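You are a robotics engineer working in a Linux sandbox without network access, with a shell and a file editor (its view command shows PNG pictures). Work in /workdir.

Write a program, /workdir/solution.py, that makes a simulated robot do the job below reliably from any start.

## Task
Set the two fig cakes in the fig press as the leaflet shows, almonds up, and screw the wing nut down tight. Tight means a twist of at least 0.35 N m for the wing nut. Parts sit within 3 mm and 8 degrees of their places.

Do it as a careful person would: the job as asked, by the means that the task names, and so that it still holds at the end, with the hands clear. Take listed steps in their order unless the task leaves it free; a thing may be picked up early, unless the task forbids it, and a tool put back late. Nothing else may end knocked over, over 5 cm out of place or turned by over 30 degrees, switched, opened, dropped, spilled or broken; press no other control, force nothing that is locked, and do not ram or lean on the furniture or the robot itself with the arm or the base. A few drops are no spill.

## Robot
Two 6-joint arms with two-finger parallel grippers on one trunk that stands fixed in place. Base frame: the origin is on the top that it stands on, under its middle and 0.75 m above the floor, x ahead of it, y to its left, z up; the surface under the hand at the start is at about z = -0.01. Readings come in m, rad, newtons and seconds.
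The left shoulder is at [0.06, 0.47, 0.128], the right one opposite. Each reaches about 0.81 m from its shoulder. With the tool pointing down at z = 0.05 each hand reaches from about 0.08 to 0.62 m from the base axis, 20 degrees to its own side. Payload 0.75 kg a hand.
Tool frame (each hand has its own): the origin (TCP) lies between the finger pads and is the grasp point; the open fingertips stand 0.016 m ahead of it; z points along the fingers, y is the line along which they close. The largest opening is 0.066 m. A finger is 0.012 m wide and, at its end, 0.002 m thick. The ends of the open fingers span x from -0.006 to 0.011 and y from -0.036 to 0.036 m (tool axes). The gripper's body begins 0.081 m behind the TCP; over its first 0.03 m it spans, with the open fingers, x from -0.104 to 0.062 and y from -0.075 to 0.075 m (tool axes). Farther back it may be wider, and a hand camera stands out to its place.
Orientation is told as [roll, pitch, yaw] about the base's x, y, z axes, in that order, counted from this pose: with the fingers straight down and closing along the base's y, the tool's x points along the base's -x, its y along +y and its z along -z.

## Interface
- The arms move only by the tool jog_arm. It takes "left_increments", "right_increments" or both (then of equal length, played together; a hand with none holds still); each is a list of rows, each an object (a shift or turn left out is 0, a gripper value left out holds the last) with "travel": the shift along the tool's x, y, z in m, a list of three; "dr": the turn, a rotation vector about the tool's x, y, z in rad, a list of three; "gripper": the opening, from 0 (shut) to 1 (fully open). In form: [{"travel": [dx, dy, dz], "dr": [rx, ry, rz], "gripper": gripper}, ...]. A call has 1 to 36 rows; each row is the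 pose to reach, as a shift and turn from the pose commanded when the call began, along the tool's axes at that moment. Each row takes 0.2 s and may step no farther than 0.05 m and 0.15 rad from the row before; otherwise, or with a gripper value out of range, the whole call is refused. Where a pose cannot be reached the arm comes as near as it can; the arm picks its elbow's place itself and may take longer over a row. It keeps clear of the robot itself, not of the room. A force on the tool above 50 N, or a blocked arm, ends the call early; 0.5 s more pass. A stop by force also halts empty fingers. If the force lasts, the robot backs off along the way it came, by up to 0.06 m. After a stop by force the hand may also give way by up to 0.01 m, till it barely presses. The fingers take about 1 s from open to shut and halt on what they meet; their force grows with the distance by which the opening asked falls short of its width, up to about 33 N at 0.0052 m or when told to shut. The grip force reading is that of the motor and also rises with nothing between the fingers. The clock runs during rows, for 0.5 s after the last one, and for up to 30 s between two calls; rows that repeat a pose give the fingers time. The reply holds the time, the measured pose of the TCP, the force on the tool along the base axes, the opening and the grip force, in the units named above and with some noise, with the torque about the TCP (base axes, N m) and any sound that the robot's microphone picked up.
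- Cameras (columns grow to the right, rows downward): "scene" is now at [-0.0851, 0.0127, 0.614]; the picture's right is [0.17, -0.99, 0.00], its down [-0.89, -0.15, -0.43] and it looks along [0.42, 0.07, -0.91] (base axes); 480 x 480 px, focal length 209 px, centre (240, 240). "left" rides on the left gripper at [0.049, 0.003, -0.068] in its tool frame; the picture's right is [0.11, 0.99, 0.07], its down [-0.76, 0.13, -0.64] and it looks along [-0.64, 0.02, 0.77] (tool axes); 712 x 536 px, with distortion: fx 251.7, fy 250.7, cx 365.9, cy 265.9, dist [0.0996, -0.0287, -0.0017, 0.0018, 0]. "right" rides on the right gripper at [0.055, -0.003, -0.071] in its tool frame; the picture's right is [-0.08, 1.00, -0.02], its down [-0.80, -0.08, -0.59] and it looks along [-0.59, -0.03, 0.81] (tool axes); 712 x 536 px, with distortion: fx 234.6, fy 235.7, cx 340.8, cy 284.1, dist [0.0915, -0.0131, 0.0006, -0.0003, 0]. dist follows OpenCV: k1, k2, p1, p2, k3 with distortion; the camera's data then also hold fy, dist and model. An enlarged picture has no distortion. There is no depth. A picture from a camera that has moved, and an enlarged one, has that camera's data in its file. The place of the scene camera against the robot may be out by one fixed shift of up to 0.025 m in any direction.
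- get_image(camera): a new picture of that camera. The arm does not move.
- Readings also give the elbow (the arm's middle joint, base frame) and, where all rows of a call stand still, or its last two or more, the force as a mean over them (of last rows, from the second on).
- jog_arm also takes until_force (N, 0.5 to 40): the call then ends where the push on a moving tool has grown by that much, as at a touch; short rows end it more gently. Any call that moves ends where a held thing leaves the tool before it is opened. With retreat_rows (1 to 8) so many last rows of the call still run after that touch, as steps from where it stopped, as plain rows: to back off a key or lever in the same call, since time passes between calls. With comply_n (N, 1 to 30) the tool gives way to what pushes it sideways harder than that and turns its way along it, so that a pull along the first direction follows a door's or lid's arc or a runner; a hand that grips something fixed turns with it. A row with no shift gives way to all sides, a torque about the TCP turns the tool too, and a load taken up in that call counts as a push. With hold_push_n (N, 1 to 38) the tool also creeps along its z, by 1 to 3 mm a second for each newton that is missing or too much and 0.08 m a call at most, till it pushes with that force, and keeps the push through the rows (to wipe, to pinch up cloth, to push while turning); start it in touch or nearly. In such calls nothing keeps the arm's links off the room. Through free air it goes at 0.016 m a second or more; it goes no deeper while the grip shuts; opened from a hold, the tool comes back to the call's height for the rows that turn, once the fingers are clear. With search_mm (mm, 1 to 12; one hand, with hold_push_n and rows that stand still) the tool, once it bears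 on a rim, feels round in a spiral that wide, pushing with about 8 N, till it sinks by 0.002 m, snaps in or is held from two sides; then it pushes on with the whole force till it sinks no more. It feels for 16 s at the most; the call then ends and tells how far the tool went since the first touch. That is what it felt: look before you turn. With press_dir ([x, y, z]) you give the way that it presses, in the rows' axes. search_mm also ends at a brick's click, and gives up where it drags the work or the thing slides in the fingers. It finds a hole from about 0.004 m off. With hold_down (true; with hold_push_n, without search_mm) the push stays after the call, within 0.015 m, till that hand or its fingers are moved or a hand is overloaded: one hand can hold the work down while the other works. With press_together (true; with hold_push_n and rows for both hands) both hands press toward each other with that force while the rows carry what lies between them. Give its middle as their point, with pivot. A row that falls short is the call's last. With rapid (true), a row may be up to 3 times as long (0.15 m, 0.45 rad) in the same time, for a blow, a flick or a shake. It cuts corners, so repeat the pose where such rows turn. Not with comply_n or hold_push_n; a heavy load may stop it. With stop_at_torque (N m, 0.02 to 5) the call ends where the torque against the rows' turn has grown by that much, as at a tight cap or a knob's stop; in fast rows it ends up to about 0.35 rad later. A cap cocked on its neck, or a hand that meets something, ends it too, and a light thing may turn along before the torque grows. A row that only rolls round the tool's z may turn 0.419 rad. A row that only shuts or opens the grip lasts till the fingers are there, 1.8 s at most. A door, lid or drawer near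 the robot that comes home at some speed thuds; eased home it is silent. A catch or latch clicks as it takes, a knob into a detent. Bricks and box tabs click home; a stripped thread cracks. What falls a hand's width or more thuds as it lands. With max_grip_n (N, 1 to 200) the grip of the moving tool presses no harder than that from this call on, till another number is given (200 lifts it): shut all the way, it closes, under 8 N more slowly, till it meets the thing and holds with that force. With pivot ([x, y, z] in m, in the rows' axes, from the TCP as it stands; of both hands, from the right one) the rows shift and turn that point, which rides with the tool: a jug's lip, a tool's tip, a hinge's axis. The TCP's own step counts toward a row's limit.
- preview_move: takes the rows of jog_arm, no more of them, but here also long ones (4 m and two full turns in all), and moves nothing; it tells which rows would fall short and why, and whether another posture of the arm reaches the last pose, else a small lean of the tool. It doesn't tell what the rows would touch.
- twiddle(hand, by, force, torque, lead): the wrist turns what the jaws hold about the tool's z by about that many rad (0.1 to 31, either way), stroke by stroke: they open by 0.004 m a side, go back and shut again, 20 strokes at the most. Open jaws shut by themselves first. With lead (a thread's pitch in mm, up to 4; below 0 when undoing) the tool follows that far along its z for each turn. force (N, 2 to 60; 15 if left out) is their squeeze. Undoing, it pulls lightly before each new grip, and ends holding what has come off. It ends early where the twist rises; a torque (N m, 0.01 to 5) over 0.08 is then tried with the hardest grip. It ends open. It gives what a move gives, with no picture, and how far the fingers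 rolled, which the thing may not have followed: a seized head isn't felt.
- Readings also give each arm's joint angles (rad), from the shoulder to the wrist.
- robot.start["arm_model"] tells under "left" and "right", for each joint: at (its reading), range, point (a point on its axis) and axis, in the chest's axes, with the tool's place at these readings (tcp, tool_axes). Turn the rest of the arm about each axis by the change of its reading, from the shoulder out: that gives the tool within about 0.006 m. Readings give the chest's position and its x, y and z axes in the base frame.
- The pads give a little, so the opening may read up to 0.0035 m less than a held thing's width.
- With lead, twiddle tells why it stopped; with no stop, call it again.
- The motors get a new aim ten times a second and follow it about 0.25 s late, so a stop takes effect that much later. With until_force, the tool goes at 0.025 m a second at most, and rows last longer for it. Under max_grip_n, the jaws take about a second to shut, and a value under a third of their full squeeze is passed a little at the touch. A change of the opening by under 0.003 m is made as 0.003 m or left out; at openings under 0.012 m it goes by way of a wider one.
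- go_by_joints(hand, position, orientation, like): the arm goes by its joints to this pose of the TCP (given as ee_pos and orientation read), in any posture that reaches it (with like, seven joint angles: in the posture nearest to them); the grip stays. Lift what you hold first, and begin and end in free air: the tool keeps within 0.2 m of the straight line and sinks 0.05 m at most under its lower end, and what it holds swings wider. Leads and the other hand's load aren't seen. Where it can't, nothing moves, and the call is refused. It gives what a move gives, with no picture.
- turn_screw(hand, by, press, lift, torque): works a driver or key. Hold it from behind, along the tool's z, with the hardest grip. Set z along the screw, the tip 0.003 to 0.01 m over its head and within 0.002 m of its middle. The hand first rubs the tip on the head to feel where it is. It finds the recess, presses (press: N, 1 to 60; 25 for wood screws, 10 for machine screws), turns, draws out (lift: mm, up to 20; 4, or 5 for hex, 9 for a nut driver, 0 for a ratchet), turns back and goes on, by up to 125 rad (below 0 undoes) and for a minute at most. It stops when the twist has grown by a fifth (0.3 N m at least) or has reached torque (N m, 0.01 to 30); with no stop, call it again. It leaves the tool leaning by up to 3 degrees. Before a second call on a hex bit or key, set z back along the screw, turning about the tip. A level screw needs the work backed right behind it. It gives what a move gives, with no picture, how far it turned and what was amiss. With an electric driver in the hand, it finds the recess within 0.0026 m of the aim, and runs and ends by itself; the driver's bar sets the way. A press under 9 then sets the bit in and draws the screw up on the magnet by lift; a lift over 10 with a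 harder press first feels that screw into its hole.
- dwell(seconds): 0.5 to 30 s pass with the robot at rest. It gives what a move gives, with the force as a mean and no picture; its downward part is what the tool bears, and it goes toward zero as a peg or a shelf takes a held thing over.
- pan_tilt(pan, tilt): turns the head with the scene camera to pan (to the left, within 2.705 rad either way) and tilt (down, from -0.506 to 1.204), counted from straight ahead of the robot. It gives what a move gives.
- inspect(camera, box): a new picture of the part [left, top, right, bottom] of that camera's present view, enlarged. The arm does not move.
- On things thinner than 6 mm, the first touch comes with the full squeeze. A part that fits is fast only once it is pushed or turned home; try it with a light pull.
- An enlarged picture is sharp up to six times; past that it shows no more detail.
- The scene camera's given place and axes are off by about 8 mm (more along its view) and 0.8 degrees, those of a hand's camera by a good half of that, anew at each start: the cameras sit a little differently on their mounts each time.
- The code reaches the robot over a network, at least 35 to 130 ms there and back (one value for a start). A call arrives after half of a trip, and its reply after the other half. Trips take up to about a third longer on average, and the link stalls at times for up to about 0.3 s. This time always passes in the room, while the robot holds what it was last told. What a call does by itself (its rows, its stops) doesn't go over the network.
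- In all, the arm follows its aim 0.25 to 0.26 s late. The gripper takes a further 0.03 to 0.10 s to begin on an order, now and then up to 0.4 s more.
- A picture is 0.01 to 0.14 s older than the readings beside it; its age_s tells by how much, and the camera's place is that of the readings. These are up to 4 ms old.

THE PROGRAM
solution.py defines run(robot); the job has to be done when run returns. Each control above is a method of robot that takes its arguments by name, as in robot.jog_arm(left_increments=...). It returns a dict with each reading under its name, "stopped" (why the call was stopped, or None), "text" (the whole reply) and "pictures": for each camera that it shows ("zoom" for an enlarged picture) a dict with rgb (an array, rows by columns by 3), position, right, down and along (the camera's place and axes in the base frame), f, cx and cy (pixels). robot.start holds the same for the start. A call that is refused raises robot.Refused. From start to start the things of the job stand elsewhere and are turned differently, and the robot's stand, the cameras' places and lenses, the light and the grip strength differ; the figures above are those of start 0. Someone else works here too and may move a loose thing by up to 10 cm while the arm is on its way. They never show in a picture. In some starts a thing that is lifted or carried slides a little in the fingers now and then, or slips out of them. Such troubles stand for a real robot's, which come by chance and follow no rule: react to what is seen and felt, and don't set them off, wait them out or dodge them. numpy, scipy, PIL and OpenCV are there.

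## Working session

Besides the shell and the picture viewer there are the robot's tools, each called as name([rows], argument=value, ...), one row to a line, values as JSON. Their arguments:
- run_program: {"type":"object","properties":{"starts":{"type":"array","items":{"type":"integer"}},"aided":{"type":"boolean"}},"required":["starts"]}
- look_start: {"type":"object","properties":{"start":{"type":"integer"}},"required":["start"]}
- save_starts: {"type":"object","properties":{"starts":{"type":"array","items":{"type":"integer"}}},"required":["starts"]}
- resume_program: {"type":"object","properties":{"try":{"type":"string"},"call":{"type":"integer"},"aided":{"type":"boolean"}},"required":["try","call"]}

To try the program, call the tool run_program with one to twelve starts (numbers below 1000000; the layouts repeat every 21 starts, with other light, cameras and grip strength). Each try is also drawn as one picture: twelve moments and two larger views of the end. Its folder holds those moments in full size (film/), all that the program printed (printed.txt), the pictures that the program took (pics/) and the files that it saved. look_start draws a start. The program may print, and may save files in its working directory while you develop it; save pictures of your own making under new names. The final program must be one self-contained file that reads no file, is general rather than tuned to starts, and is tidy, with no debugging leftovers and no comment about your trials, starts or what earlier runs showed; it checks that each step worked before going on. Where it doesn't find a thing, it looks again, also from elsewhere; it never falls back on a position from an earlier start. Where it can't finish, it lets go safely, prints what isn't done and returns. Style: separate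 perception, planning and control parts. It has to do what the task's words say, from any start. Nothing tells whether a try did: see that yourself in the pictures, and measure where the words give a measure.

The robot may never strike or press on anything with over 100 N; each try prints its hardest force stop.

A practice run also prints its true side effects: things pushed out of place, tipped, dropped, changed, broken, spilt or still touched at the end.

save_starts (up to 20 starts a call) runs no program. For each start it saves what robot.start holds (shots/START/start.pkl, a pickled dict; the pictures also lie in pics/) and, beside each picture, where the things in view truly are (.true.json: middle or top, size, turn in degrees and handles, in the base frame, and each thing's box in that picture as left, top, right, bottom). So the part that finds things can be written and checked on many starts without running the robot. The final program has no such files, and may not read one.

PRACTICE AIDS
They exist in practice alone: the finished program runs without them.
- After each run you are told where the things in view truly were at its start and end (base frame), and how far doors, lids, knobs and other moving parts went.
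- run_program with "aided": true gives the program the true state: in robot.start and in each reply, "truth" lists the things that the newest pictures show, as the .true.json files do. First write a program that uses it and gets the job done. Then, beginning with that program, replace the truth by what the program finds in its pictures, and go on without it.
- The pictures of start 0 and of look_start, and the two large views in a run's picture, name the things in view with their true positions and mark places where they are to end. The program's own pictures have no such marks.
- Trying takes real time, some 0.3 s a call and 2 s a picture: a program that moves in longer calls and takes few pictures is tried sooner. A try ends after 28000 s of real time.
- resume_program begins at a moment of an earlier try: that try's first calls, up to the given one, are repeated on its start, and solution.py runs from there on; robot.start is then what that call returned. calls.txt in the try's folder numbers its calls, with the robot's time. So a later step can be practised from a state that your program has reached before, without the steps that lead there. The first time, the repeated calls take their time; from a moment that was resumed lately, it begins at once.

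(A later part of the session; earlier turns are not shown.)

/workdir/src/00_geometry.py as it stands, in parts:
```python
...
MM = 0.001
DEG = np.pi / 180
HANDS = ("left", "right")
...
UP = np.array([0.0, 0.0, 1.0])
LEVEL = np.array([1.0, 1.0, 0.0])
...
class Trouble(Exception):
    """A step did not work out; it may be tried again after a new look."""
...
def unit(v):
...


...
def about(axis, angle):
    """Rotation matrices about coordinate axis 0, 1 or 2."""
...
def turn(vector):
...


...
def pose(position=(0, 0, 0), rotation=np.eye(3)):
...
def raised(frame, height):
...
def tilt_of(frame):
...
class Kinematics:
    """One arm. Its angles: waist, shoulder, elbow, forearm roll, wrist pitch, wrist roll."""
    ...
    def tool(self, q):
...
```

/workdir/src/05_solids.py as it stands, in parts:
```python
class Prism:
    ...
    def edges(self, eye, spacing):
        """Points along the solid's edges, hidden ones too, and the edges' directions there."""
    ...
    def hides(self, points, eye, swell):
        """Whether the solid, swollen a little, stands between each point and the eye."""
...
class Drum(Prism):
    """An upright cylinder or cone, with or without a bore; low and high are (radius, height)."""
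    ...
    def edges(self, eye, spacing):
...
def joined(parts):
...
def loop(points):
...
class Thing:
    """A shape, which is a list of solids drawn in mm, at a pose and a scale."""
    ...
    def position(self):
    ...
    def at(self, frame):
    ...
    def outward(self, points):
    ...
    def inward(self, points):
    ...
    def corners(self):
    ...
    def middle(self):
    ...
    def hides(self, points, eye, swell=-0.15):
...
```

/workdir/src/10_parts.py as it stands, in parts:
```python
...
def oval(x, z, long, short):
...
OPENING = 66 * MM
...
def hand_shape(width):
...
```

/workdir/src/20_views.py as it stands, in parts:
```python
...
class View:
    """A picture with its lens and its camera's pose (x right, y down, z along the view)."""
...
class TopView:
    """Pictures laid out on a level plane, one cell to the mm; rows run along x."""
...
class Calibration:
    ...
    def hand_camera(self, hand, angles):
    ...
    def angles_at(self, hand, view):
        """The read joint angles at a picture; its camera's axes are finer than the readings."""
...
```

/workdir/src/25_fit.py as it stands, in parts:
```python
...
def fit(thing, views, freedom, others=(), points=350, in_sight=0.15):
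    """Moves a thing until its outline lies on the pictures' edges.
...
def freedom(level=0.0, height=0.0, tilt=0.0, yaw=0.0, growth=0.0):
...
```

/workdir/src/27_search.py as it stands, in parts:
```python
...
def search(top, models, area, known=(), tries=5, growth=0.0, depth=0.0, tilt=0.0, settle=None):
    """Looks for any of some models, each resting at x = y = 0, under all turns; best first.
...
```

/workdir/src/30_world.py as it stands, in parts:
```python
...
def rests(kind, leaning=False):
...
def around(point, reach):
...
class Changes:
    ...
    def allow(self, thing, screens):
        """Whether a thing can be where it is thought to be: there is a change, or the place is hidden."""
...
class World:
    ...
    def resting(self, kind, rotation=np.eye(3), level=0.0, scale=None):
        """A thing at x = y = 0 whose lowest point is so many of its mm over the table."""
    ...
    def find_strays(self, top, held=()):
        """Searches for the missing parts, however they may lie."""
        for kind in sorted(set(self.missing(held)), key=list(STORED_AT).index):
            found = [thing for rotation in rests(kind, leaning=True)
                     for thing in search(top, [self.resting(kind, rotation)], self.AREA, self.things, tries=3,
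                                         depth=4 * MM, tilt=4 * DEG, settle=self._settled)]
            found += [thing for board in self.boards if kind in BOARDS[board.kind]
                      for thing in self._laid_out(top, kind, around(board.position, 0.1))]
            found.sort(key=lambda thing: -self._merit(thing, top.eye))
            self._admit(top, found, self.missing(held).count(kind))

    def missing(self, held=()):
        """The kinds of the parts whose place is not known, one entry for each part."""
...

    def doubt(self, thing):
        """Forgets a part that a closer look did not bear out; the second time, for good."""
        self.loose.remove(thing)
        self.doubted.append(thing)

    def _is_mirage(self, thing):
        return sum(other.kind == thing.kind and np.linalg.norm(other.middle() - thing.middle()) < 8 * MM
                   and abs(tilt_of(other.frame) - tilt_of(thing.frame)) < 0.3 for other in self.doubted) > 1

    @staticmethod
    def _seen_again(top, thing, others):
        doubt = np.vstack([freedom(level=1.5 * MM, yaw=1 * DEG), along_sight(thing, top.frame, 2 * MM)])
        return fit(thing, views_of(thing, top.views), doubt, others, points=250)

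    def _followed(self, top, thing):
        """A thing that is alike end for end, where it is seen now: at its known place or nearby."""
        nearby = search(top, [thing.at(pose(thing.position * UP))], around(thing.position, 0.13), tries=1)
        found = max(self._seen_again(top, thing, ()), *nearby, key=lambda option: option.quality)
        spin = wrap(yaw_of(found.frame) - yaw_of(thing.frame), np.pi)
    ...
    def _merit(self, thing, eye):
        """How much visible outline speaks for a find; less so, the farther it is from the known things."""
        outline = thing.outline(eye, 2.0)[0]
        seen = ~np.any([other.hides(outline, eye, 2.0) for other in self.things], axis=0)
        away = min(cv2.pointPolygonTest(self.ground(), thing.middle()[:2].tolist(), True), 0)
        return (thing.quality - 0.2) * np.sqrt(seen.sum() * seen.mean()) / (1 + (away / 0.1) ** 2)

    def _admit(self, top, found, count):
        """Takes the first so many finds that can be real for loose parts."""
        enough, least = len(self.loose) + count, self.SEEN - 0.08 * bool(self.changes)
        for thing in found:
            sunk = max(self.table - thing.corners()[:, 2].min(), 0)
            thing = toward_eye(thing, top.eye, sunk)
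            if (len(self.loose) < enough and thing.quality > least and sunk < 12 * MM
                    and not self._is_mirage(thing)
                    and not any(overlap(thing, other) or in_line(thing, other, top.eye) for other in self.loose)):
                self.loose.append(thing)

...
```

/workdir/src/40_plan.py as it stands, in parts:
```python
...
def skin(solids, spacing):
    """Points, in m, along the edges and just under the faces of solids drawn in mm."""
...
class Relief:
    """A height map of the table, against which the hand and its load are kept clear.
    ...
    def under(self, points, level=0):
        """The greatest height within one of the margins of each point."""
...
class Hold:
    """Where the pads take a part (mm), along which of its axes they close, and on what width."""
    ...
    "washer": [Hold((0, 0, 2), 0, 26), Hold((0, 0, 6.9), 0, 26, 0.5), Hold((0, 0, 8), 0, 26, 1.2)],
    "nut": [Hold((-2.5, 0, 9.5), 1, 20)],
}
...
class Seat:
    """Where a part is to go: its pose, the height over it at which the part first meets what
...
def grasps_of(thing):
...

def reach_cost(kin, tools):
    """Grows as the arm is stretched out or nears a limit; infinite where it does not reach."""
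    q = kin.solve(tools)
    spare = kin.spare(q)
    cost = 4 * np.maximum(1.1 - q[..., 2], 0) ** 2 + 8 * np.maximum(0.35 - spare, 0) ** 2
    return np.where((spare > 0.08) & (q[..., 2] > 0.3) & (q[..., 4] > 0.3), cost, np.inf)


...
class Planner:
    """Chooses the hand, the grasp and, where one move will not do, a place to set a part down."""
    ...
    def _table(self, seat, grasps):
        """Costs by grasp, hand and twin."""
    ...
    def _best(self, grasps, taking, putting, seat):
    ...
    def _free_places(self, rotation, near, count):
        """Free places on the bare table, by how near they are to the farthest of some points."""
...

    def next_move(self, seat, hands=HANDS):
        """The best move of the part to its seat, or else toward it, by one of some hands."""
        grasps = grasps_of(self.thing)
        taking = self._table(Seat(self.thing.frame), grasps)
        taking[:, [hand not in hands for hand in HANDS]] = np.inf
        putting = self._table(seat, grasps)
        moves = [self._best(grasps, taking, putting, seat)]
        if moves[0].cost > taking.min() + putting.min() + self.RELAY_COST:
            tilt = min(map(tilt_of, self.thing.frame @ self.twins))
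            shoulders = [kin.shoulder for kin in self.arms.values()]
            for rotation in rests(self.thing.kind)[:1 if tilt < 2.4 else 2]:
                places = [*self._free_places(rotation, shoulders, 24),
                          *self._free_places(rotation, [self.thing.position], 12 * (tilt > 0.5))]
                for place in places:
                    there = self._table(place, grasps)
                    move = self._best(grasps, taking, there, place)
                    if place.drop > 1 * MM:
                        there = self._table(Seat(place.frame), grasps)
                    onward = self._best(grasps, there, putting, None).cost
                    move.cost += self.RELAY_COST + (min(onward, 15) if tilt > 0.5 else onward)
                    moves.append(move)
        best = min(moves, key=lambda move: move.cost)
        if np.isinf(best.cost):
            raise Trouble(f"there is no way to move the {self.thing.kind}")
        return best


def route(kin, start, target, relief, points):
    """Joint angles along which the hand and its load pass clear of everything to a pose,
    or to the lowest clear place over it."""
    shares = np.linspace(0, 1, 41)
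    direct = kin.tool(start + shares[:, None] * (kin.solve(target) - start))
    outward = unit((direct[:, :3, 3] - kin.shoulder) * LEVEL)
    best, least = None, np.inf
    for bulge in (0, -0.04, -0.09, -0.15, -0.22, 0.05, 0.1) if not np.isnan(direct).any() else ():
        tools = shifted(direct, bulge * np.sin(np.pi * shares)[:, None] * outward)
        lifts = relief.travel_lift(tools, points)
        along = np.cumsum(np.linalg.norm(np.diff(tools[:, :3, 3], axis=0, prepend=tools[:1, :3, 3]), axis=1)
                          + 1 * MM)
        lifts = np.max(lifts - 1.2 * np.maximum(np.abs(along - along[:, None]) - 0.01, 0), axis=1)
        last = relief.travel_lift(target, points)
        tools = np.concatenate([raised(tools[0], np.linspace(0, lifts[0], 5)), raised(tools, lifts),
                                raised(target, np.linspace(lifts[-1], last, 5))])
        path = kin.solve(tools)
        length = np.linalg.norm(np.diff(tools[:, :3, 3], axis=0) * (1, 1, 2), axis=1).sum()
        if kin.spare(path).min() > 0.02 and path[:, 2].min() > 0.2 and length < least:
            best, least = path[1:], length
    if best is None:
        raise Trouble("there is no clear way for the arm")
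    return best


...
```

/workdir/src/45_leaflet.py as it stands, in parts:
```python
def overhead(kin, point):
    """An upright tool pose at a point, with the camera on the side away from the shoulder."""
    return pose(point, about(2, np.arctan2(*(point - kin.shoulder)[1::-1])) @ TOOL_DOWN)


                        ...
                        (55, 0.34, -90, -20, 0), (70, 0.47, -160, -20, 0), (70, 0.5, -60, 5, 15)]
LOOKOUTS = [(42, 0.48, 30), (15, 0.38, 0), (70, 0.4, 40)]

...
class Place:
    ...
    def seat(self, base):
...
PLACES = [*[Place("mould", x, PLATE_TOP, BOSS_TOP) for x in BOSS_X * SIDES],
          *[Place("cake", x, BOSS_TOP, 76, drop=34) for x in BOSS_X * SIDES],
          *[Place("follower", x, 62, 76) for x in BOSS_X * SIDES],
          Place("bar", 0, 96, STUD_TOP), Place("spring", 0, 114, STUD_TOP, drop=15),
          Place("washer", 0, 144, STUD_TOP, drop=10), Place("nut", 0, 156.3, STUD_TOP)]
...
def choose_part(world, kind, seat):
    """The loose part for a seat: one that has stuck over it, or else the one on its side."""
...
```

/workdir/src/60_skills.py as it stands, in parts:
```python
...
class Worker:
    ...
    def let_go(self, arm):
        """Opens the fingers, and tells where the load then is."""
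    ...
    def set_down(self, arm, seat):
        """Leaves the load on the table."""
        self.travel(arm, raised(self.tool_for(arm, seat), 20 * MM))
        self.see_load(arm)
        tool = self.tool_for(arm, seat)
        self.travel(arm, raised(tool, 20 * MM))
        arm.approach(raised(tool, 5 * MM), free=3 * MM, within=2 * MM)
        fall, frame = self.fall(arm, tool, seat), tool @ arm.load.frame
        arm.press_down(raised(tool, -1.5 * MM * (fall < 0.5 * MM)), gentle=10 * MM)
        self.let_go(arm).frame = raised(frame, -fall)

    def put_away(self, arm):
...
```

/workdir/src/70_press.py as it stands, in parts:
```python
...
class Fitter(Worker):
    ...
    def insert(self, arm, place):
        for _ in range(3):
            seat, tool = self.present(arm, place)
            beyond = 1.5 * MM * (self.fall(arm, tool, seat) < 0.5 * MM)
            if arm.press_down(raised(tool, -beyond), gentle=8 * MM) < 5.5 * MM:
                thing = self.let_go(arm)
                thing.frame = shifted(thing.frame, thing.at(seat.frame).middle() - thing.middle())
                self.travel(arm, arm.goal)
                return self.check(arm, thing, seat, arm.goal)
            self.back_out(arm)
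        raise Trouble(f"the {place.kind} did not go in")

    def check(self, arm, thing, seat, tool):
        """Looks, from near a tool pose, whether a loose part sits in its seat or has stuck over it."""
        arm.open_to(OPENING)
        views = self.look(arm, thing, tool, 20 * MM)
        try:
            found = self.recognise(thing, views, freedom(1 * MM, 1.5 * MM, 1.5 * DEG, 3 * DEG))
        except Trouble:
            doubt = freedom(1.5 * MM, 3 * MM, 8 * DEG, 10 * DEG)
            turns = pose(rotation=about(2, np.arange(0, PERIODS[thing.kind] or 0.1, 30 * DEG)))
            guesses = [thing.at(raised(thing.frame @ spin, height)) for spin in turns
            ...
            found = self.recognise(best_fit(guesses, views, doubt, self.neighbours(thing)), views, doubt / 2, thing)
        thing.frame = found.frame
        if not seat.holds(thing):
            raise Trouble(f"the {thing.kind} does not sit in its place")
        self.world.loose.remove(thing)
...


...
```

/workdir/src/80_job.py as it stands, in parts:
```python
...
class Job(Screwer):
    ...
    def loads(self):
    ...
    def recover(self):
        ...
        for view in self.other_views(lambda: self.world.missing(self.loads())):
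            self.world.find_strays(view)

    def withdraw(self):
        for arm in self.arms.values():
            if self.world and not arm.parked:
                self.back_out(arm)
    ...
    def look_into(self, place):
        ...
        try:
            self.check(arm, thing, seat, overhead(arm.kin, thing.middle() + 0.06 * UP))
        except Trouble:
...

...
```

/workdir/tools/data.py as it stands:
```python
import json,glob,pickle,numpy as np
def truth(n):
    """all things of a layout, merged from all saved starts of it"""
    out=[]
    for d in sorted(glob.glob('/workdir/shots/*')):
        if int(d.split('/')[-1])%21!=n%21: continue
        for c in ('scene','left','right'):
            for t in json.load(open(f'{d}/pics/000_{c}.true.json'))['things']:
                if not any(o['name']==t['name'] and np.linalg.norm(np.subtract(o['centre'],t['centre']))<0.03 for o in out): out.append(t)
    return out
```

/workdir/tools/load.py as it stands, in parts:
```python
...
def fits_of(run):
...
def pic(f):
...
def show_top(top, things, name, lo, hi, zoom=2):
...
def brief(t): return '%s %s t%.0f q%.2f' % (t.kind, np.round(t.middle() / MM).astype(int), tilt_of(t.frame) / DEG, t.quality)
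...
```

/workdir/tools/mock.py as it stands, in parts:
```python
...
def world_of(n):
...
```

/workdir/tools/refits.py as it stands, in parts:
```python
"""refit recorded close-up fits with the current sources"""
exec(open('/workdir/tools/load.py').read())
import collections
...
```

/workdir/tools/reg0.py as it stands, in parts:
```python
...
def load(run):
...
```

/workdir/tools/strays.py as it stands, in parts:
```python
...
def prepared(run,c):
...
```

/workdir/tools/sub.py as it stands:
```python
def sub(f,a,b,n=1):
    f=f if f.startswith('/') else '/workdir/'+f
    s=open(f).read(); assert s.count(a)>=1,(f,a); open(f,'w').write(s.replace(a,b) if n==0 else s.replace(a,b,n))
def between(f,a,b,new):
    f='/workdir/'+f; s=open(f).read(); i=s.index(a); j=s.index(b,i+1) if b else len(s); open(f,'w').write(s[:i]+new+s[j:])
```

View /tmp/t.png

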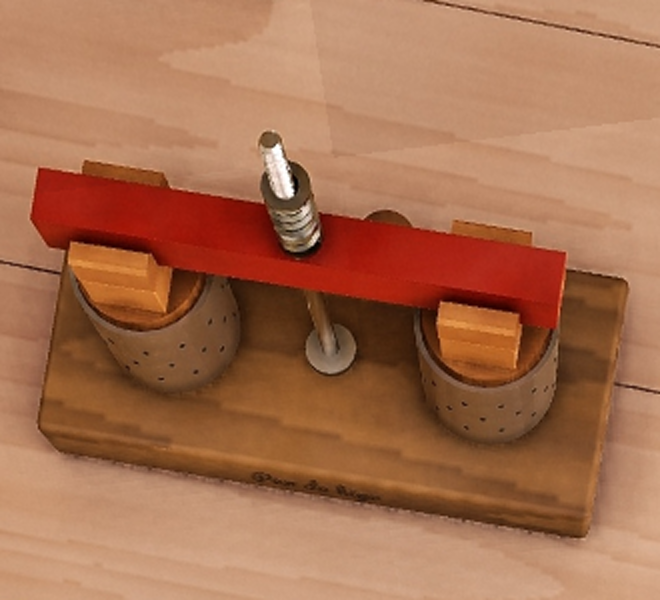

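```bash
cd /workdir && export OMP_NUM_THREADS=1 && cat > /tmp/w.py <<'E'
exec(open('/workdir/tools/load.py').read())
new_o=Thing.outline
def old_o(self, eye, spacing):
    points, tangents = joined([solid.edges(self.inward(eye), spacing) for solid in self.solids])
    points = self.outward(points); seen = ~self.hides(points, eye)
    return points[seen], tangents[seen] @ self.frame[:3, :3].T
N=0
for run in sys.argv[1:]:
    for n,(thing,views,fr,others,out) in fits_of(run)[0].items():
        Thing.outline=new_o; new=fit(thing,views,fr,others); d=np.linalg.norm(new.middle()-out.middle())/MM; N+=1
        if d>0.6 and max(out.quality,new.quality)>0.4:
            t=freedom(level=0.02*MM); a=fit(out,views,t,others).quality; b=fit(new,views,t,others).quality
            Thing.outline=old_o; c=fit(out,views,t,others).quality; e=fit(new,views,t,others).quality
            print(run[-2:],n,thing.kind,len(views),'%.1f new metric %.2f->%.2f old metric %.2f->%.2f'%(d,a,b,c,e),fr[:3,:3].diagonal()/MM)
print(N)
E
(python3 /tmp/w.py 031_start34 031_start43 031_start49 031_start50 > /tmp/a.txt & python3 /tmp/w.py 031_start48 031_start9 031_start55 030_start26 > /tmp/b.txt; wait); cat /tmp/a.txt /tmp/b.txt
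```

```text
34 48 follower 1 1.3 new metric 0.42->0.36 old metric 0.49->0.36 [1.  0.3 0.6]
43 58 follower 1 2.3 new metric 0.70->0.53 old metric 0.70->0.59 [4.  0.3 4.8]
43 77 bar 1 0.6 new metric 0.84->0.74 old metric 0.85->0.75 [4.  0.3 4.8]
43 89 spring 1 1.1 new metric 0.84->0.79 old metric 0.83->0.78 [4.  0.3 4.8]
43 133 nut 1 0.7 new metric 0.58->0.62 old metric 0.55->0.58 [1.2 1.2 0.9]
50 66 follower 2 1.1 new metric 0.47->0.48 old metric 0.44->0.44 [2.5 2.5 3.8]
50 78 spring 1 0.9 new metric 0.80->0.86 old metric 0.79->0.86 [4.  0.3 4.8]
547
48 20 mould 2 0.6 new metric 0.56->0.54 old metric 0.54->0.52 [2.5 2.5 3.8]
48 90 spring 1 1.7 new metric 0.72->0.81 old metric 0.72->0.80 [4.  0.3 4.8]
48 133 bar 1 1.3 new metric 0.53->0.53 old metric 0.52->0.53 [2. 2. 0.]
48 139 bar 1 4.5 new metric 0.61->0.66 old metric 0.62->0.66 [2. 2. 0.]
t9 96 spring 1 1.1 new metric 0.77->0.84 old metric 0.76->0.83 [4.  0.3 4.8]
t9 101 spring 1 1.1 new metric 0.83->0.78 old metric 0.83->0.77 [1.  0.3 0.6]
t9 144 nut 1 0.6 new metric 0.64->0.62 old metric 0.60->0.57 [1.2 1.2 0.9]
55 45 cake 2 1.0 new metric 0.48->0.50 old metric 0.46->0.50 [1.2 1.2 1.9]
55 80 bar 1 1.0 new metric 0.77->0.77 old metric 0.81->0.79 [4.  0.3 4.8]
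55 86 spring 1 1.3 new metric 0.87->0.80 old metric 0.87->0.80 [4.  0.3 4.8]
55 96 stud 2 1.1 new metric 0.58->0.59 old metric 0.61->0.60 [1.5 1.5 1. ]
26 71 spring 1 2.4 new metric 0.74->0.47 old metric 0.73->0.47 [4.  0.3 4.8]
558
```

```bash
cd /workdir && export OMP_NUM_THREADS=1 && cat > /tmp/v.py <<'E'
import sys
__name__='x'
exec(open('/workdir/tools/strays.py').read())
job,top=prepared('032_start82',712); w=job.world; a0=w._admit; tops=[]
def a1(top,found,count): tops.extend(found[:3]); a0(top,found,count)
w._admit=a1; w.find_strays(top)
f=search(top,[w.resting('spring',rests('spring')[1])],around(np.array([.355,-.092]),0.02),w.things,tries=3,depth=4*MM,tilt=4*DEG)
print([(brief(t),w.changes.allow(t,w.fixed+w.press)) for t in f])
show_top(top,tops,'/tmp/t.png',(0.24,-0.17),(0.39,-0.03),zoom=4); a=cv2.imread('/tmp/t.png')
top.rgb=np.repeat(w.changes.changed[...,None],3,2).astype(np.uint8)*200
show_top(top,f[:1],'/tmp/t.png',(0.24,-0.17),(0.39,-0.03),zoom=4); cv2.imwrite('/tmp/t.png',np.hstack([a,cv2.imread('/tmp/t.png')]))
E
python3 /tmp/v.py
```

```text
[('spring [355 -93  -3] t90 q0.42', np.True_), ('spring [364 -58   0] t93 q0.23', np.False_), ('spring [352 -60  -1] t93 q0.15', np.True_)]
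```

View /tmp/t.png

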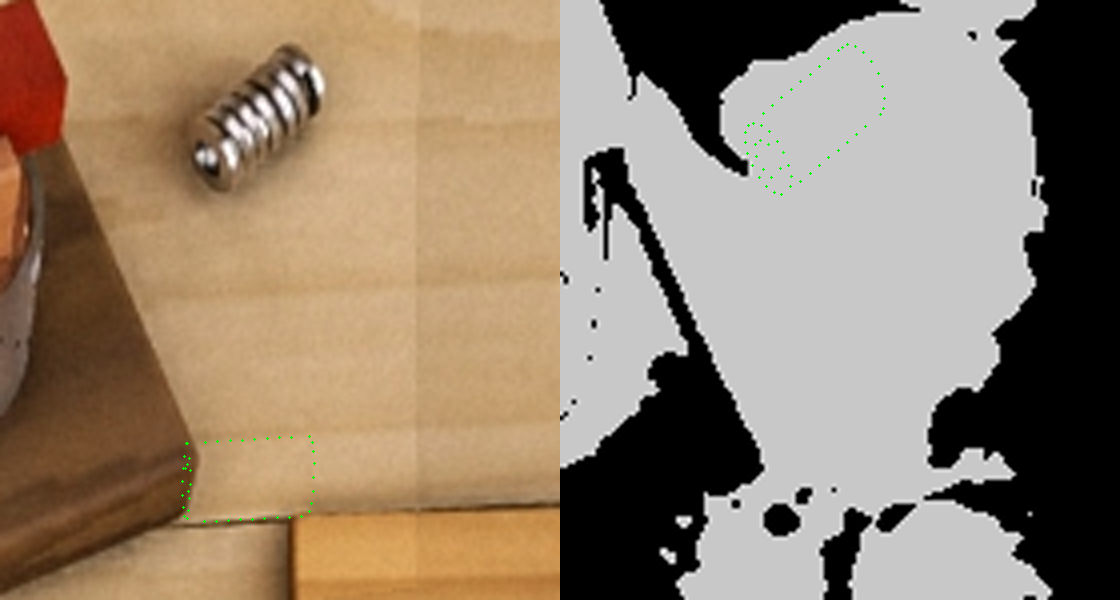

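```bash
cd /workdir && export OMP_NUM_THREADS=1 && python3 - <<'E'
import re,glob,collections,numpy as np
Q=collections.defaultdict(list)
for f in sorted(glob.glob('runs/03[012]*/out.txt')+glob.glob('runs/02[89]*/out.txt')):
    L=open(f).read().split('\n'); rec=False
    for i,l in enumerate(L):
        if re.search(r'recover $',l): rec=True
        if 'recover ->' in l: rec=False
        k=re.search(r'holds (\w+) (\w+)',l)
        if k:
            qs=[]; j=i-1
            while 'fit#' in L[j]: qs.append(float(re.search(r'q=(\S+)',L[j])[1])); j-=1
            Q[k[1],k[2],rec].append(max(qs))
        k=re.search(r'fit#\d+ (\w+) q=(\S+)',l)
        if k and rec: Q[k[1],'anyfit',True].append(float(k[2]))
for k,v in sorted(Q.items()): print(k,len(v),np.round(np.percentile(v,[0,10,50,90,100]),2))
E
cat > /tmp/v.py <<'E'
import sys
__name__='x'
exec(open('/workdir/tools/strays.py').read())
job,top=prepared('032_start82',712); w=job.world
for marks in ([],[l for z in (6,12,18,24) for l in loop(oval(0,z,8.8,8.8))]):
  m=replace(w.resting('spring',rests('spring')[1]),solids=[Drum((8.7, 0), (8.7, 30), bore=4.7,marks=marks)])
  for tries in (3,6,12):
    f=search(top,[m],w.AREA,w.things,tries=tries,depth=4*MM,tilt=4*DEG,settle=w._settled); print(tries,[brief(t) for t in f[:4]])
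E
python3 /tmp/v.py
```

```text
('bar', 'True', False) 23 [0.6  0.64 0.73 0.78 0.8 ]
('cake', 'True', False) 54 [0.5  0.53 0.58 0.65 0.67]
('follower', 'True', False) 51 [0.42 0.46 0.51 0.58 0.64]
('follower', 'anyfit', True) 12 [0.21 0.21 0.24 0.28 0.28]
('mould', 'True', False) 54 [0.54 0.63 0.72 0.74 0.76]
('nut', 'True', False) 19 [0.52 0.56 0.6  0.63 0.64]
('nut', 'anyfit', True) 61 [0.14 0.15 0.21 0.25 0.26]
('spring', 'False', True) 8 [0.36 0.36 0.36 0.38 0.38]
('spring', 'True', False) 22 [0.63 0.66 0.73 0.76 0.76]
('spring', 'anyfit', True) 28 [0.25 0.29 0.34 0.37 0.38]
('washer', 'True', False) 21 [0.61 0.71 0.79 0.82 0.83]
('washer', 'anyfit', True) 40 [0.18 0.2  0.24 0.28 0.29]
3 ['spring [266 -91  -2] t92 q0.51', 'spring [272 158  25] t92 q0.46', 'spring [261  99  25] t88 q0.15']
6 ['spring [266 -91  -2] t92 q0.51', 'spring [272 158  25] t92 q0.46', 'spring [266  86  26] t87 q0.20', 'spring [261  99  25] t88 q0.15']
12 ['spring [266 -91  -2] t92 q0.51', 'spring [272 158  25] t92 q0.46', 'spring [355 -93  -4] t90 q0.41', 'spring [ 245 -115    9] t92 q0.34']
3 ['spring [265 -91  -2] t87 q0.27', 'spring [260 101  25] t85 q0.19', 'spring [262 160  24] t91 q0.09']
6 ['spring [353 -94  -1] t100 q0.36', 'spring [265 -91  -2] t87 q0.27', 'spring [260 101  25] t85 q0.19', 'spring [344 -60  -1] t92 q0.15']
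12 ['spring [353 -94  -1] t100 q0.36', 'spring [305 -44  25] t87 q0.29', 'spring [349 -31  24] t90 q0.28', 'spring [ 365 -106   -1] t91 q0.27']
```

```bash
cd /workdir && ls runs/032_start79/pics | wc -l; ls runs/032_start79/pics | tail -4; python3 - <<'E'
exec(open('tools/sub.py').read())
sub('src/30_world.py','''            found = [thing for rotation in rests(kind, leaning=True)
                     for thing in search(top, [self.resting(kind, rotation)], self.AREA, self.things, tries=3,
                                         depth=4 * MM, tilt=4 * DEG, settle=self._settled)]
''','''            models = [self.resting(kind, rotation) for rotation in rests(kind, leaning=True)]
            found = [thing for model in models
                     for thing in search(top, [model], self.AREA, self.things, tries=24 // len(models),
                                         depth=4 * MM, tilt=4 * DEG, settle=self._settled)]
''')
between('src/30_world.py','    def doubt(self, thing):','    @staticmethod\n    def _seen_again','''    def doubt(self, thing):
        """Forgets a part that a closer look did not bear out."""
        self.loose.remove(thing)
        self.doubted.append(thing)

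    def _trust(self, thing):
        """The quality of a find, less something for each time that one like it was doubted."""
        return thing.quality - 0.16 * sum(
            other.kind == thing.kind and np.linalg.norm(other.middle() - thing.middle()) < 12 * MM
            and abs(tilt_of(other.frame) - tilt_of(thing.frame)) < 0.5 for other in self.doubted)

''')
sub('src/30_world.py','return (thing.quality - 0.2) * np.sqrt','return (self._trust(thing) - 0.2) * np.sqrt')
sub('src/30_world.py','''            if (len(self.loose) < enough and thing.quality > least and sunk < 12 * MM
                    and not self._is_mirage(thing)
''','''            if (len(self.loose) < enough and self._trust(thing) > least and sunk < 12 * MM
''')
sub('src/80_job.py','''            self.world.find_strays(view)

''','''            self.world.find_strays(view)
        if self.world.missing(self.loads()):
            self.world.doubted.clear()

''')
sub('src/70_press.py','''    def check(self, arm, thing, seat, tool):''','''    def check(self, arm, thing, seat, tool, least_quality=0.0):''')
sub('src/70_press.py','''        thing.frame = found.frame
        if not seat.holds''','''        if found.quality < least_quality:
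            raise Trouble(f"the {thing.kind} is not seen in its place")
        thing.frame = found.frame
        if not seat.holds''')
sub('src/80_job.py','''thing.middle() + 0.06 * UP))''','''thing.middle() + 0.06 * UP), least_quality=0.43)''')
sub('src/45_leaflet.py' if 'with the camera on the side away' in open('src/45_leaflet.py').read() else 'src/70_press.py','with the camera on the side away from the shoulder','with the camera looking away from the shoulder')
E
grep -n "def overhead" -r src; grep -n "press_down\|def rate" -r tools | head; cat tools/mock.py | head -60
```

```text
1764
997_zoom.json
997_zoom.png
998_zoom.json
998_zoom.png
src/45_leaflet.py:1:def overhead(kin, point):
tools/brief.py:17:    elif l.startswith('press_down'): out.append('down'+l.split()[2])
"""dry run of planning and control: ideal robot, no pictures"""
import sys; sys.path[:0]=['/workdir/tools']
exec(open('/workdir/tools/load.py').read())
import data
N={'press base':'base','steel mould':'mould','fig cake':'cake','wooden follower':'follower','press bar':'bar','press spring':'spring','brass washer':'washer','wing nut':'nut','stoneware crock':'crock'}
def world_of(n):
    TT=data.truth(n); b=[t for t in TT if t['name']=='press base'][0]; w=World(b['foot_top_z'][0]); w.scale=b['size'][0]/.25
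    for t in TT:
        k=N.get(t['name'],t['name']); F=pose(t['centre'][:2]+[t['foot_top_z'][0]],about(2,t['yaw']*DEG))
        if k not in SHAPES: continue
        th=Thing(k,SHAPES[k],F,w.scale)
        if k=='leaflet': th.scale=t['size'][0]/.42; th.frame=F@pose((0,-t['size'][1]/2,0))
        elif k=='crock': th.scale=1.0
        if k=='fig board': th.scale=t['size'][0]/.17
        (w.press if k=='base' else w.loose if k in HOLDS else w.boards if k in BOARDS else w.fixed).append(th)
    w.surveyed=w.ground(); return w
class Mock:
    class Refused(Exception): pass
    def __init__(s,n):
        s.start=pickle.load(open(f'/workdir/shots/{n}/start.pkl','rb')); s.state={k:v for k,v in s.start.items() if k!='pictures'}; s.state['stopped']=None; s.state['text']=''; s.calls=s.pics=0; s.turned=0
        s.cmd={h:pose(s.start[h+'_ee_pos'],Rotation.from_euler('xyz',s.start[h+'_orientation']).as_matrix()@TOOL_DOWN) for h in HANDS}
    def reply(s):
        s.calls+=1
        for h in HANDS:
            a=s.job.arms[h]; T=a.told.tool(a.wanted)
            s.state[h+'_ee_pos']=T[:3,3]; s.state[h+'_orientation']=Rotation.from_matrix(T[:3,:3]@TOOL_DOWN).as_euler('xyz')
        return dict(s.state)
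    def jog_arm(s,**k):
        for h in HANDS:
            rows=k.get(h+'_increments'); prev=np.eye(4)
            if not rows: continue
            assert len(rows)<=36
            for r in rows:
                T=pose(r.get('travel',(0,0,0)),turn(r.get('dr',(0,0,0)))); d=inverse(prev)@T; prev=T; v=turn_vector(d[:3,:3])
                if np.linalg.norm(d[:3,3])>0.05 or np.linalg.norm(v)>0.15: raise s.Refused('step %s %s'%(d[:3,3]/MM,v/DEG))
                if 'gripper' in r:
                    w=r['gripper']*OPENING
                    s.state[h+'_grip_width']=w if w>0 else s.meets
        if k.get('stop_at_torque',0)>0.12:
            s.turned+=1
            if s.turned>11:
                for h in HANDS: s.state[h+'_wrist_torque']=[0,0,1.1]
                return dict(s.reply(),stopped='torque')
        return s.reply()
    def go_by_joints(s,**k): return s.reply()
    def dwell(s,**k): return s.reply()
    def get_image(s,camera): s.pics+=1; return dict(s.reply(),pictures=s.start['pictures'])
def dry(n,extra=None):
    r=Mock(n); job=r.job=Job(r); G=globals(); out=[]; t0=time.process_time()
    G['fit']=lambda thing,*a,**k: replace(thing,quality=0.7)
    def prepare():
        for a in job.arms.values(): job.park(a)
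        job.world=world_of(n); c=job.cameras.calibration=Calibration({h:a.told for h,a in job.arms.items()},[job.cameras.picture('scene')])
        for h in HANDS: c.told_mounts[h]=c.mounts[h]=inverse(r.cmd[h])@job.cameras.picture(h).told
    job.prepare=prepare
    def close_up(arm,*a): r.pics+=1; arm.rest(); return job.cameras.on_hand(arm.hand)
    job.cameras.close_up=close_up; job.recover=job.withdraw; G['with_almonds']=lambda c,v: c
    take=job.take
    def take1(arm,thing,grasp): r.meets=grasp.width; out.append('%s:%s%.0f'%(thing.kind[:3],arm.hand[0],np.degrees(np.arccos(-grasp.frame[2,2])))); take(arm,thing,grasp)
    job.take=take1
```

```bash
cd /workdir && export OMP_NUM_THREADS=1 && cat > tools/lookouts.py <<'E'
import sys
__name__='x'
exec(open('/workdir/tools/strays.py').read())
def lookout_views(run,job,most=6):
    P=sorted(glob.glob('/workdir/runs/%s/pics/*zoom.json'%run),key=lambda f:int(os.path.basename(f).split('_')[0]))
    pos=[tuple(np.round(json.load(open(f))['position'],2)) for f in P]; i=0; c=job.cameras.calibration
    for p,g in itertools.groupby(pos):
        n=len(list(g))
        if n==9 and p[2]<0.5 and most:
            most-=1; V=[View(pic(f[:-5]+'.png')) for f in P[i:i+9]]; hand='left' if most>=3 else 'right'
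            for v in V:
                q=c.angles_at(hand,v); v.frame=c.hand_camera(hand,q); v.riders=[Thing('hand',hand_shape(OPENING),job.arms[hand].kin.tool(q))]
            yield TopView(V,job.world.table)
        i+=n
run,call=sys.argv[1],int(sys.argv[2]); job,top=prepared(run,call); w=job.world; ims=[]
for view in lookout_views(run,job):
    tops=[]; w._admit=lambda top,found,count: tops.extend(found[:3]); t0=time.time(); w.find_strays(view)
    print(view.eye/MM,['%s m%.1f'%(brief(t),w._merit(t,view.eye)) for t in tops],'%.0fs'%(time.time()-t0),flush=True)
    show_top(view,tops,'/tmp/t%d.png'%call,(0.05,-0.25),(0.5,0.35),zoom=1); ims.append(cv2.imread('/tmp/t%d.png'%call))
cv2.imwrite('/tmp/t%d.png'%call,np.vstack([np.hstack(ims[:3]),np.hstack(ims[3:])]))
E
(python3 tools/lookouts.py 032_start79 754 > /tmp/a.txt 2>&1 & python3 tools/lookouts.py 032_start70 897 > /tmp/b.txt 2>&1; wait); cat /tmp/a.txt /tmp/b.txt
```

```text
[366.1 153.6 308.3] ['washer [354 284   0] t4 q0.16 m-0.2', 'washer [460 302  17] t0 q0.14 m-0.4', 'washer [380 382   8] t27 q0.15 m-0.4'] 4s
[377.7 378.  309.4] ['washer [462 322  16] t0 q0.22 m0.1', 'washer [593 585   0] t24 q0.06 m-0.1', 'washer [352 318  11] t22 q0.15 m-0.3'] 4s
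[149.8 113.1 308.9] ['washer [ 631 -474    1] t28 q0.50 m0.1', 'washer [ 634 -459    1] t28 q0.47 m0.1', 'washer [ 622 -463    1] t28 q0.43 m0.1'] 4s
[ 366.5 -163.2  317.8] ['washer [259  64  25] t5 q0.57 m2.6', 'washer [ 635 -489    1] t40 q0.37 m0.1', 'washer [ 634 -493    1] t40 q0.37 m0.1'] 4s
[ 380.6 -388.8  317.8] ['washer [620 110   1] t25 q0.00 m-0.4', 'washer [621  98  -5] t0 q0.00 m-0.5', 'washer [617  93   1] t25 q0.00 m-0.5'] 4s
[ 154.8 -123.6  318.1] ['washer [258  61  29] t32 q0.39 m1.0', 'washer [255  58  30] t20 q0.30 m0.7', 'washer [130 345   1] t37 q0.28 m0.6'] 4s
[363.  155.3 308.9] ['nut [378 -25  10] t4 q0.27 m0.8', 'nut [381 -42  10] t4 q0.26 m0.6', 'nut [381  -9  13] t26 q0.25 m0.6'] 18s
[373.7 381.3 310. ] ['nut [382 -17  10] t178 q0.32 m1.2', 'nut [391 325  15] t0 q0.23 m0.3', 'nut [392 293  17] t0 q0.22 m0.2'] 19s
[146.4 117.  309.8] ['nut [258 214   4] t95 q0.57 m3.3', 'nut [257 213   6] t80 q0.36 m1.4', 'nut [176  83  36] t173 q0.51 m0.5'] 17s
Traceback (most recent call last):
  File "/workdir/tools/lookouts.py", line 17, in <module>
    tops=[]; w._admit=lambda top,found,count: tops.extend(found[:3]); t0=time.time(); w.find_strays(view)
                                                                                      ~~~~~~~~~~~~~^^^^^^
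  File "/workdir/src/30_world.py", line 153, in find_strays
    for thing in search(top, [model], self.AREA, self.things, tries=24 // len(models),
                 ~~~~~~^^^^^^^^^^^^^^^^^^^^^^^^^^^^^^^^^^^^^^^^^^^^^^^^^^^^^^^^^^^^^^^
  File "/workdir/src/27_search.py", line 75, in search
    for guess in likely_places(top, poses, area, stride):
                 ~~~~~~~~~~~~~^^^^^^^^^^^^^^^^^^^^^^^^^^
  File "/workdir/src/27_search.py", line 19, in likely_places
    edges = spread_edges(top, stride / MM * (eye[2] - top.height) / (eye[2] - poses[0].position[2]))
  File "/workdir/src/27_search.py", line 7, in spread_edges
    disc = cv2.getStructuringElement(cv2.MORPH_ELLIPSE, (2 * int(cells / 2) + 1,) * 2)
                                                             ~~~^^^^^^^^^^^
ValueError: cannot convert float NaN to integer
```

View /tmp/t754.png

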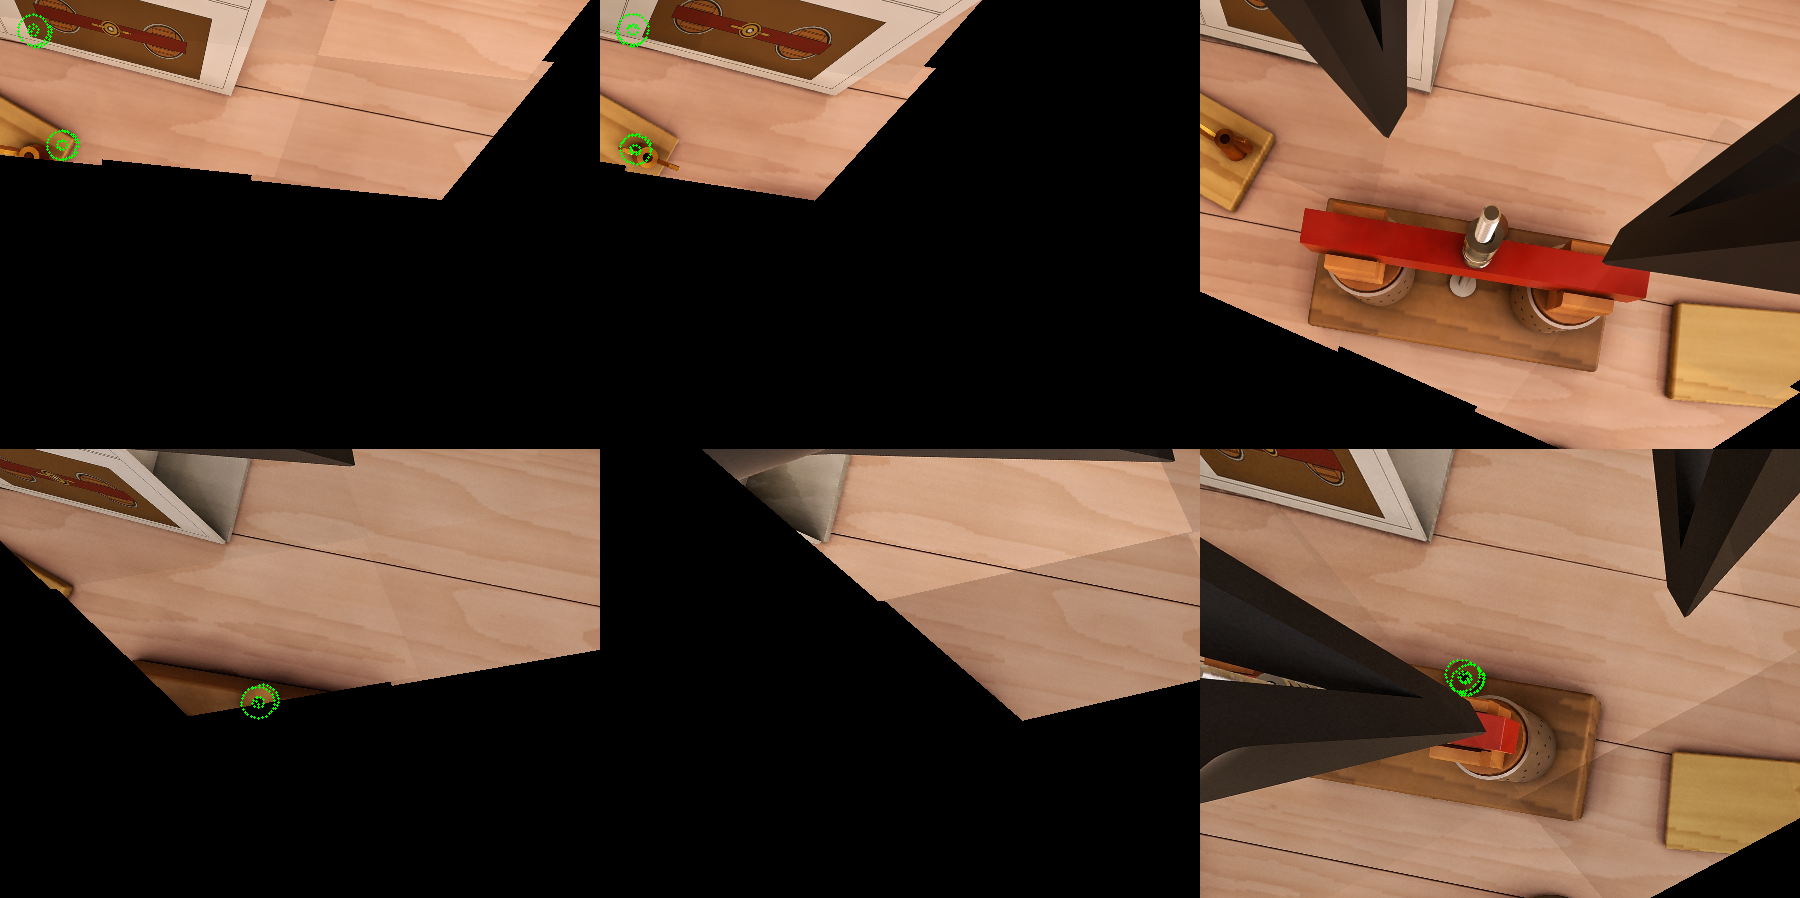

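```bash
cd /workdir && export OMP_NUM_THREADS=1 && python3 - <<'E'
exec(open('tools/sub.py').read())
sub('src/45_leaflet.py','LOOKOUTS = [(42, 0.48, 30), (15, 0.38, 0), (70, 0.4, 40)]','LOOKOUTS = [(52, 0.48, -100), (28, 0.42, -130), (62, 0.42, 40)]')
sub('src/40_plan.py','''"nut": [Hold((-2.5, 0, 9.5), 1, 20)],''','''"nut": [Hold((-2.5, 0, 9.5), 1, 20), Hold((0, 0, 17), 0, 54, 4.0), Hold((0, 4, 17), 0, 54, 4.5)],''')
sub('src/40_plan.py','''def reach_cost(kin, tools):''','''def righted(thing):
    """A part that is left on the table as it comes to rest: if it leans but little, on its foot."""
    axis = thing.frame[:3, 2] * np.sign(thing.frame[2, 2])
    pivot = min(thing.corners(), key=lambda corner: corner[2])
    tip = unit(np.cross(axis, UP)) * np.arccos(min(axis[2], 1)) * (axis[2] > 0.85)
    return thing.at(pose(pivot, turn(tip)) @ pose(-pivot) @ thing.frame)


def reach_cost(kin, tools):''')
between('src/40_plan.py','    def next_move(self, seat, hands=HANDS):','def route(','''    def _relay_places(self, tilt):
        """Places between the arms at which to leave a part that is so far from upright. One that is upside down
        may be left on its side; one that lies over on its side may be left leaning, to drop onto its foot."""
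        rotations = rests(self.thing.kind)[:1 if tilt < 2.4 else 2]
        rotations += [about(axis, 20 * DEG) for axis in (0, 1) if 1.65 < tilt < 2.4]
        for rotation in rotations:
            yield from self._free_places(rotation, [kin.shoulder for kin in self.arms.values()], 24)
            yield from self._free_places(rotation, [self.thing.position], 12 * (tilt > 0.5))

    def next_move(self, seat, hands=HANDS):
        """The best move of the part to its seat, or else toward it, by one of some hands."""
        grasps = grasps_of(self.thing)
        taking = self._table(Seat(self.thing.frame), grasps)
        taking[:, [hand not in hands for hand in HANDS]] = np.inf
        putting = self._table(seat, grasps)
        moves = [self._best(grasps, taking, putting, seat)]
        if moves[0].cost > taking.min() + putting.min() + self.RELAY_COST:
            tilt = min(map(tilt_of, self.thing.frame @ self.twins))
            for place in self._relay_places(tilt):
                move = self._best(grasps, taking, self._table(place, grasps), place)
                if move.cost + self.RELAY_COST + putting.min() < min(other.cost for other in moves):
                    there = self._table(Seat(righted(self.thing.at(place.frame)).frame), grasps)
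                    onward = self._best(grasps, there, putting, None).cost
                    move.cost += self.RELAY_COST + (min(onward, 15) if tilt > 0.5 else onward)
                    moves.append(move)
        best = min(moves, key=lambda move: move.cost)
        if np.isinf(best.cost):
            raise Trouble(f"there is no way to move the {self.thing.kind}")
        return best


''')
sub('src/60_skills.py','''        self.let_go(arm).frame = raised(frame, -fall)
''','''        thing = self.let_go(arm)
        thing.frame = righted(thing.at(raised(frame, -fall))).frame
''')
E
grep -n "def unit" -A3 src/00_geometry.py; grep -n "def turn(" -A3 src/00_geometry.py; sed -n 60,200p tools/mock.py
```

```text
33:def unit(v):
34-    return v / (np.linalg.norm(v, axis=-1, keepdims=True) + 1e-12)
35-
36-
53:def turn(vector):
54-    return cv2.Rodrigues(np.asarray(vector, float))[0]
55-
56-
    job.take=take1
    if extra: extra(job)
    try: job.work()
    except SystemError: pass
    print(n,*out,'calls',r.calls,'pics',r.pics,'cpu %.0f'%(time.process_time()-t0),flush=True)
if __name__=='__main__':
    for n in map(int,sys.argv[1:]):
        try: dry(n)
        except Exception: print(n,traceback.format_exc(-3))
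```

```bash
cd /workdir && export OMP_NUM_THREADS=1 && cat > tools/lying.py <<'E'
"""can the planner bring a dropped part to its seat?"""
import sys
__name__='x'
exec(open('/workdir/tools/mock.py').read())
def staged(n,kind):
    w=world_of(n); st=pickle.load(open(f'/workdir/shots/{n}/start.pkl','rb')); arms={h:Kinematics(st['arm_model'][h],st['chest position']) for h in HANDS}
    for p in PLACES:
        seat=p.seat(w.base); t=choose_part(w,p.kind,seat)
        if p.kind==kind: return w,arms,t,seat
        w.loose.remove(t); t.frame=seat.frame; w.press.append(t)
def sample(kind,R,seed):
    rng=np.random.default_rng(seed); w,arms,t,seat=staged(int(rng.integers(20)),kind); rel=Relief(w,without=None); w.loose.remove(t); rel=Relief(w); w.loose.append(t)
    m=w.resting(kind,R)
    while True:
        p=(t.position+(seat.frame[:3,3]-t.position)*rng.uniform()+rng.normal(size=3)*0.04)*LEVEL
        F=pose(p,about(2,rng.uniform(0,6.28)))@m.frame
        if rel.under(m.at(F).outward(skin(m.solids,6)/MM),0).max()<w.table+MM: break
    t.frame=F; return w,arms,t,seat
N=int(sys.argv[1])
for kind in sys.argv[2:]:
    for R in rests(kind):
        out=[]; t0=time.time()
        for seed in range(N):
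            w,arms,t,seat=sample(kind,R,seed); s=''
            try:
                for _ in range(5):
                    mv=Planner(w,arms,t).next_move(seat)
                    if mv.seat is seat: s+='S'; break
                    s+='%.0f,'%(tilt_of(mv.seat.frame)/DEG); t.frame=righted(t.at(mv.seat.frame)).frame
            except Trouble: s+='X%s'%np.round(t.position[:2]/MM).astype(int)
            out.append(s)
        print(kind,'%.0f'%(tilt_of(R)/DEG),' '.join(out),'%.0fs'%((time.time()-t0)/N),flush=True)
E
(timeout 560 python3 tools/lying.py 8 follower washer bar > /tmp/a.txt 2>&1 & timeout 560 python3 tools/lying.py 8 nut spring mould cake > /tmp/b.txt 2>&1; wait); cat /tmp/a.txt /tmp/b.txt
```

```text
Traceback (most recent call last):
  File "/workdir/tools/lying.py", line 24, in <module>
    w,arms,t,seat=sample(kind,R,seed); s=''
                  ~~~~~~^^^^^^^^^^^^^
  File "/workdir/tools/lying.py", line 12, in sample
    rng=np.random.default_rng(seed); w,arms,t,seat=staged(int(rng.integers(20)),kind); rel=Relief(w,without=None); w.loose.remove(t); rel=Relief(w); w.loose.append(t)
                                                   ~~~~~~^^^^^^^^^^^^^^^^^^^^^^^^^^^^
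  File "/workdir/tools/lying.py", line 6, in staged
    w=world_of(n); st=pickle.load(open(f'/workdir/shots/{n}/start.pkl','rb')); arms={h:Kinematics(st['arm_model'][h],st['chest position']) for h in HANDS}
  File "<string>", line 9, in world_of
AttributeError: 'int' object has no attribute 'get'
Traceback (most recent call last):
  File "/workdir/tools/lying.py", line 24, in <module>
    w,arms,t,seat=sample(kind,R,seed); s=''
                  ~~~~~~^^^^^^^^^^^^^
  File "/workdir/tools/lying.py", line 12, in sample
    rng=np.random.default_rng(seed); w,arms,t,seat=staged(int(rng.integers(20)),kind); rel=Relief(w,without=None); w.loose.remove(t); rel=Relief(w); w.loose.append(t)
                                                   ~~~~~~^^^^^^^^^^^^^^^^^^^^^^^^^^^^
  File "/workdir/tools/lying.py", line 6, in staged
    w=world_of(n); st=pickle.load(open(f'/workdir/shots/{n}/start.pkl','rb')); arms={h:Kinematics(st['arm_model'][h],st['chest position']) for h in HANDS}
  File "<string>", line 9, in world_of
AttributeError: 'int' object has no attribute 'get'
```

```bash
cd /workdir && export OMP_NUM_THREADS=1 && sed -i 's/^N=int/COUNT=int/; s/range(N)/range(COUNT)/; s/t0)\/N)/t0)\/COUNT)/' tools/lying.py && (timeout 560 python3 tools/lying.py 8 follower washer bar > /tmp/a.txt 2>&1 & timeout 560 python3 tools/lying.py 8 nut spring mould cake > /tmp/b.txt 2>&1; wait); cat /tmp/a.txt /tmp/b.txt
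```

```text
follower 0 S S S S S S S S 0s
follower 101 X[ 320 -112] X[ 305 -102] 20,S 20,S S 20,S 20,S 20,S 8s
follower 110 20,S X[ 393 -206] 20,S 20,S X[325 -39] 20,S 20,S X[ 376 -287] 8s
follower 180 101,20,S X[ 305 -102] 101,20,S 101,20,S 101,20,S 101,20,S 101,20,S 101,20,S 12s
washer 0 S S S S S S S S 1s
bar 0 S S S S S 0,S S S 1s
bar 90 X[365   6] X[429 -71] X[ 349 -141] X[396 -77] X[380  40] X[345 -85] X[315  40] X[ 549 -277] 4s
nut 0 0,S 0,S S S S S S 0,S 2s
nut 96 X[  65 -293] 20,S X[315 242] 20,S 20,S X[116 -62] 20,S X[ 162 -317] 9s
nut 180 X[  65 -293] 96,X[324 240] X[315 242] 96,X[336 240] 96,X[108 -48] 96,X[120 -60] X[321 148] X[ 162 -317] 11s
spring 0 S S S S S S S S 1s
spring 90 S S S S X[144  90] X[144  11] S S 5s
mould 0 S S S S S S S S 0s
mould 90 S S S S S S S S 3s
cake 0 S S S S S S S 0,S 1s
cake 90 S S S X[  33 -127] S S S S 4s
cake 180 90,S 90,S X[164 -78] 90,S 90,S 90,S 90,S 90,S 13s
```

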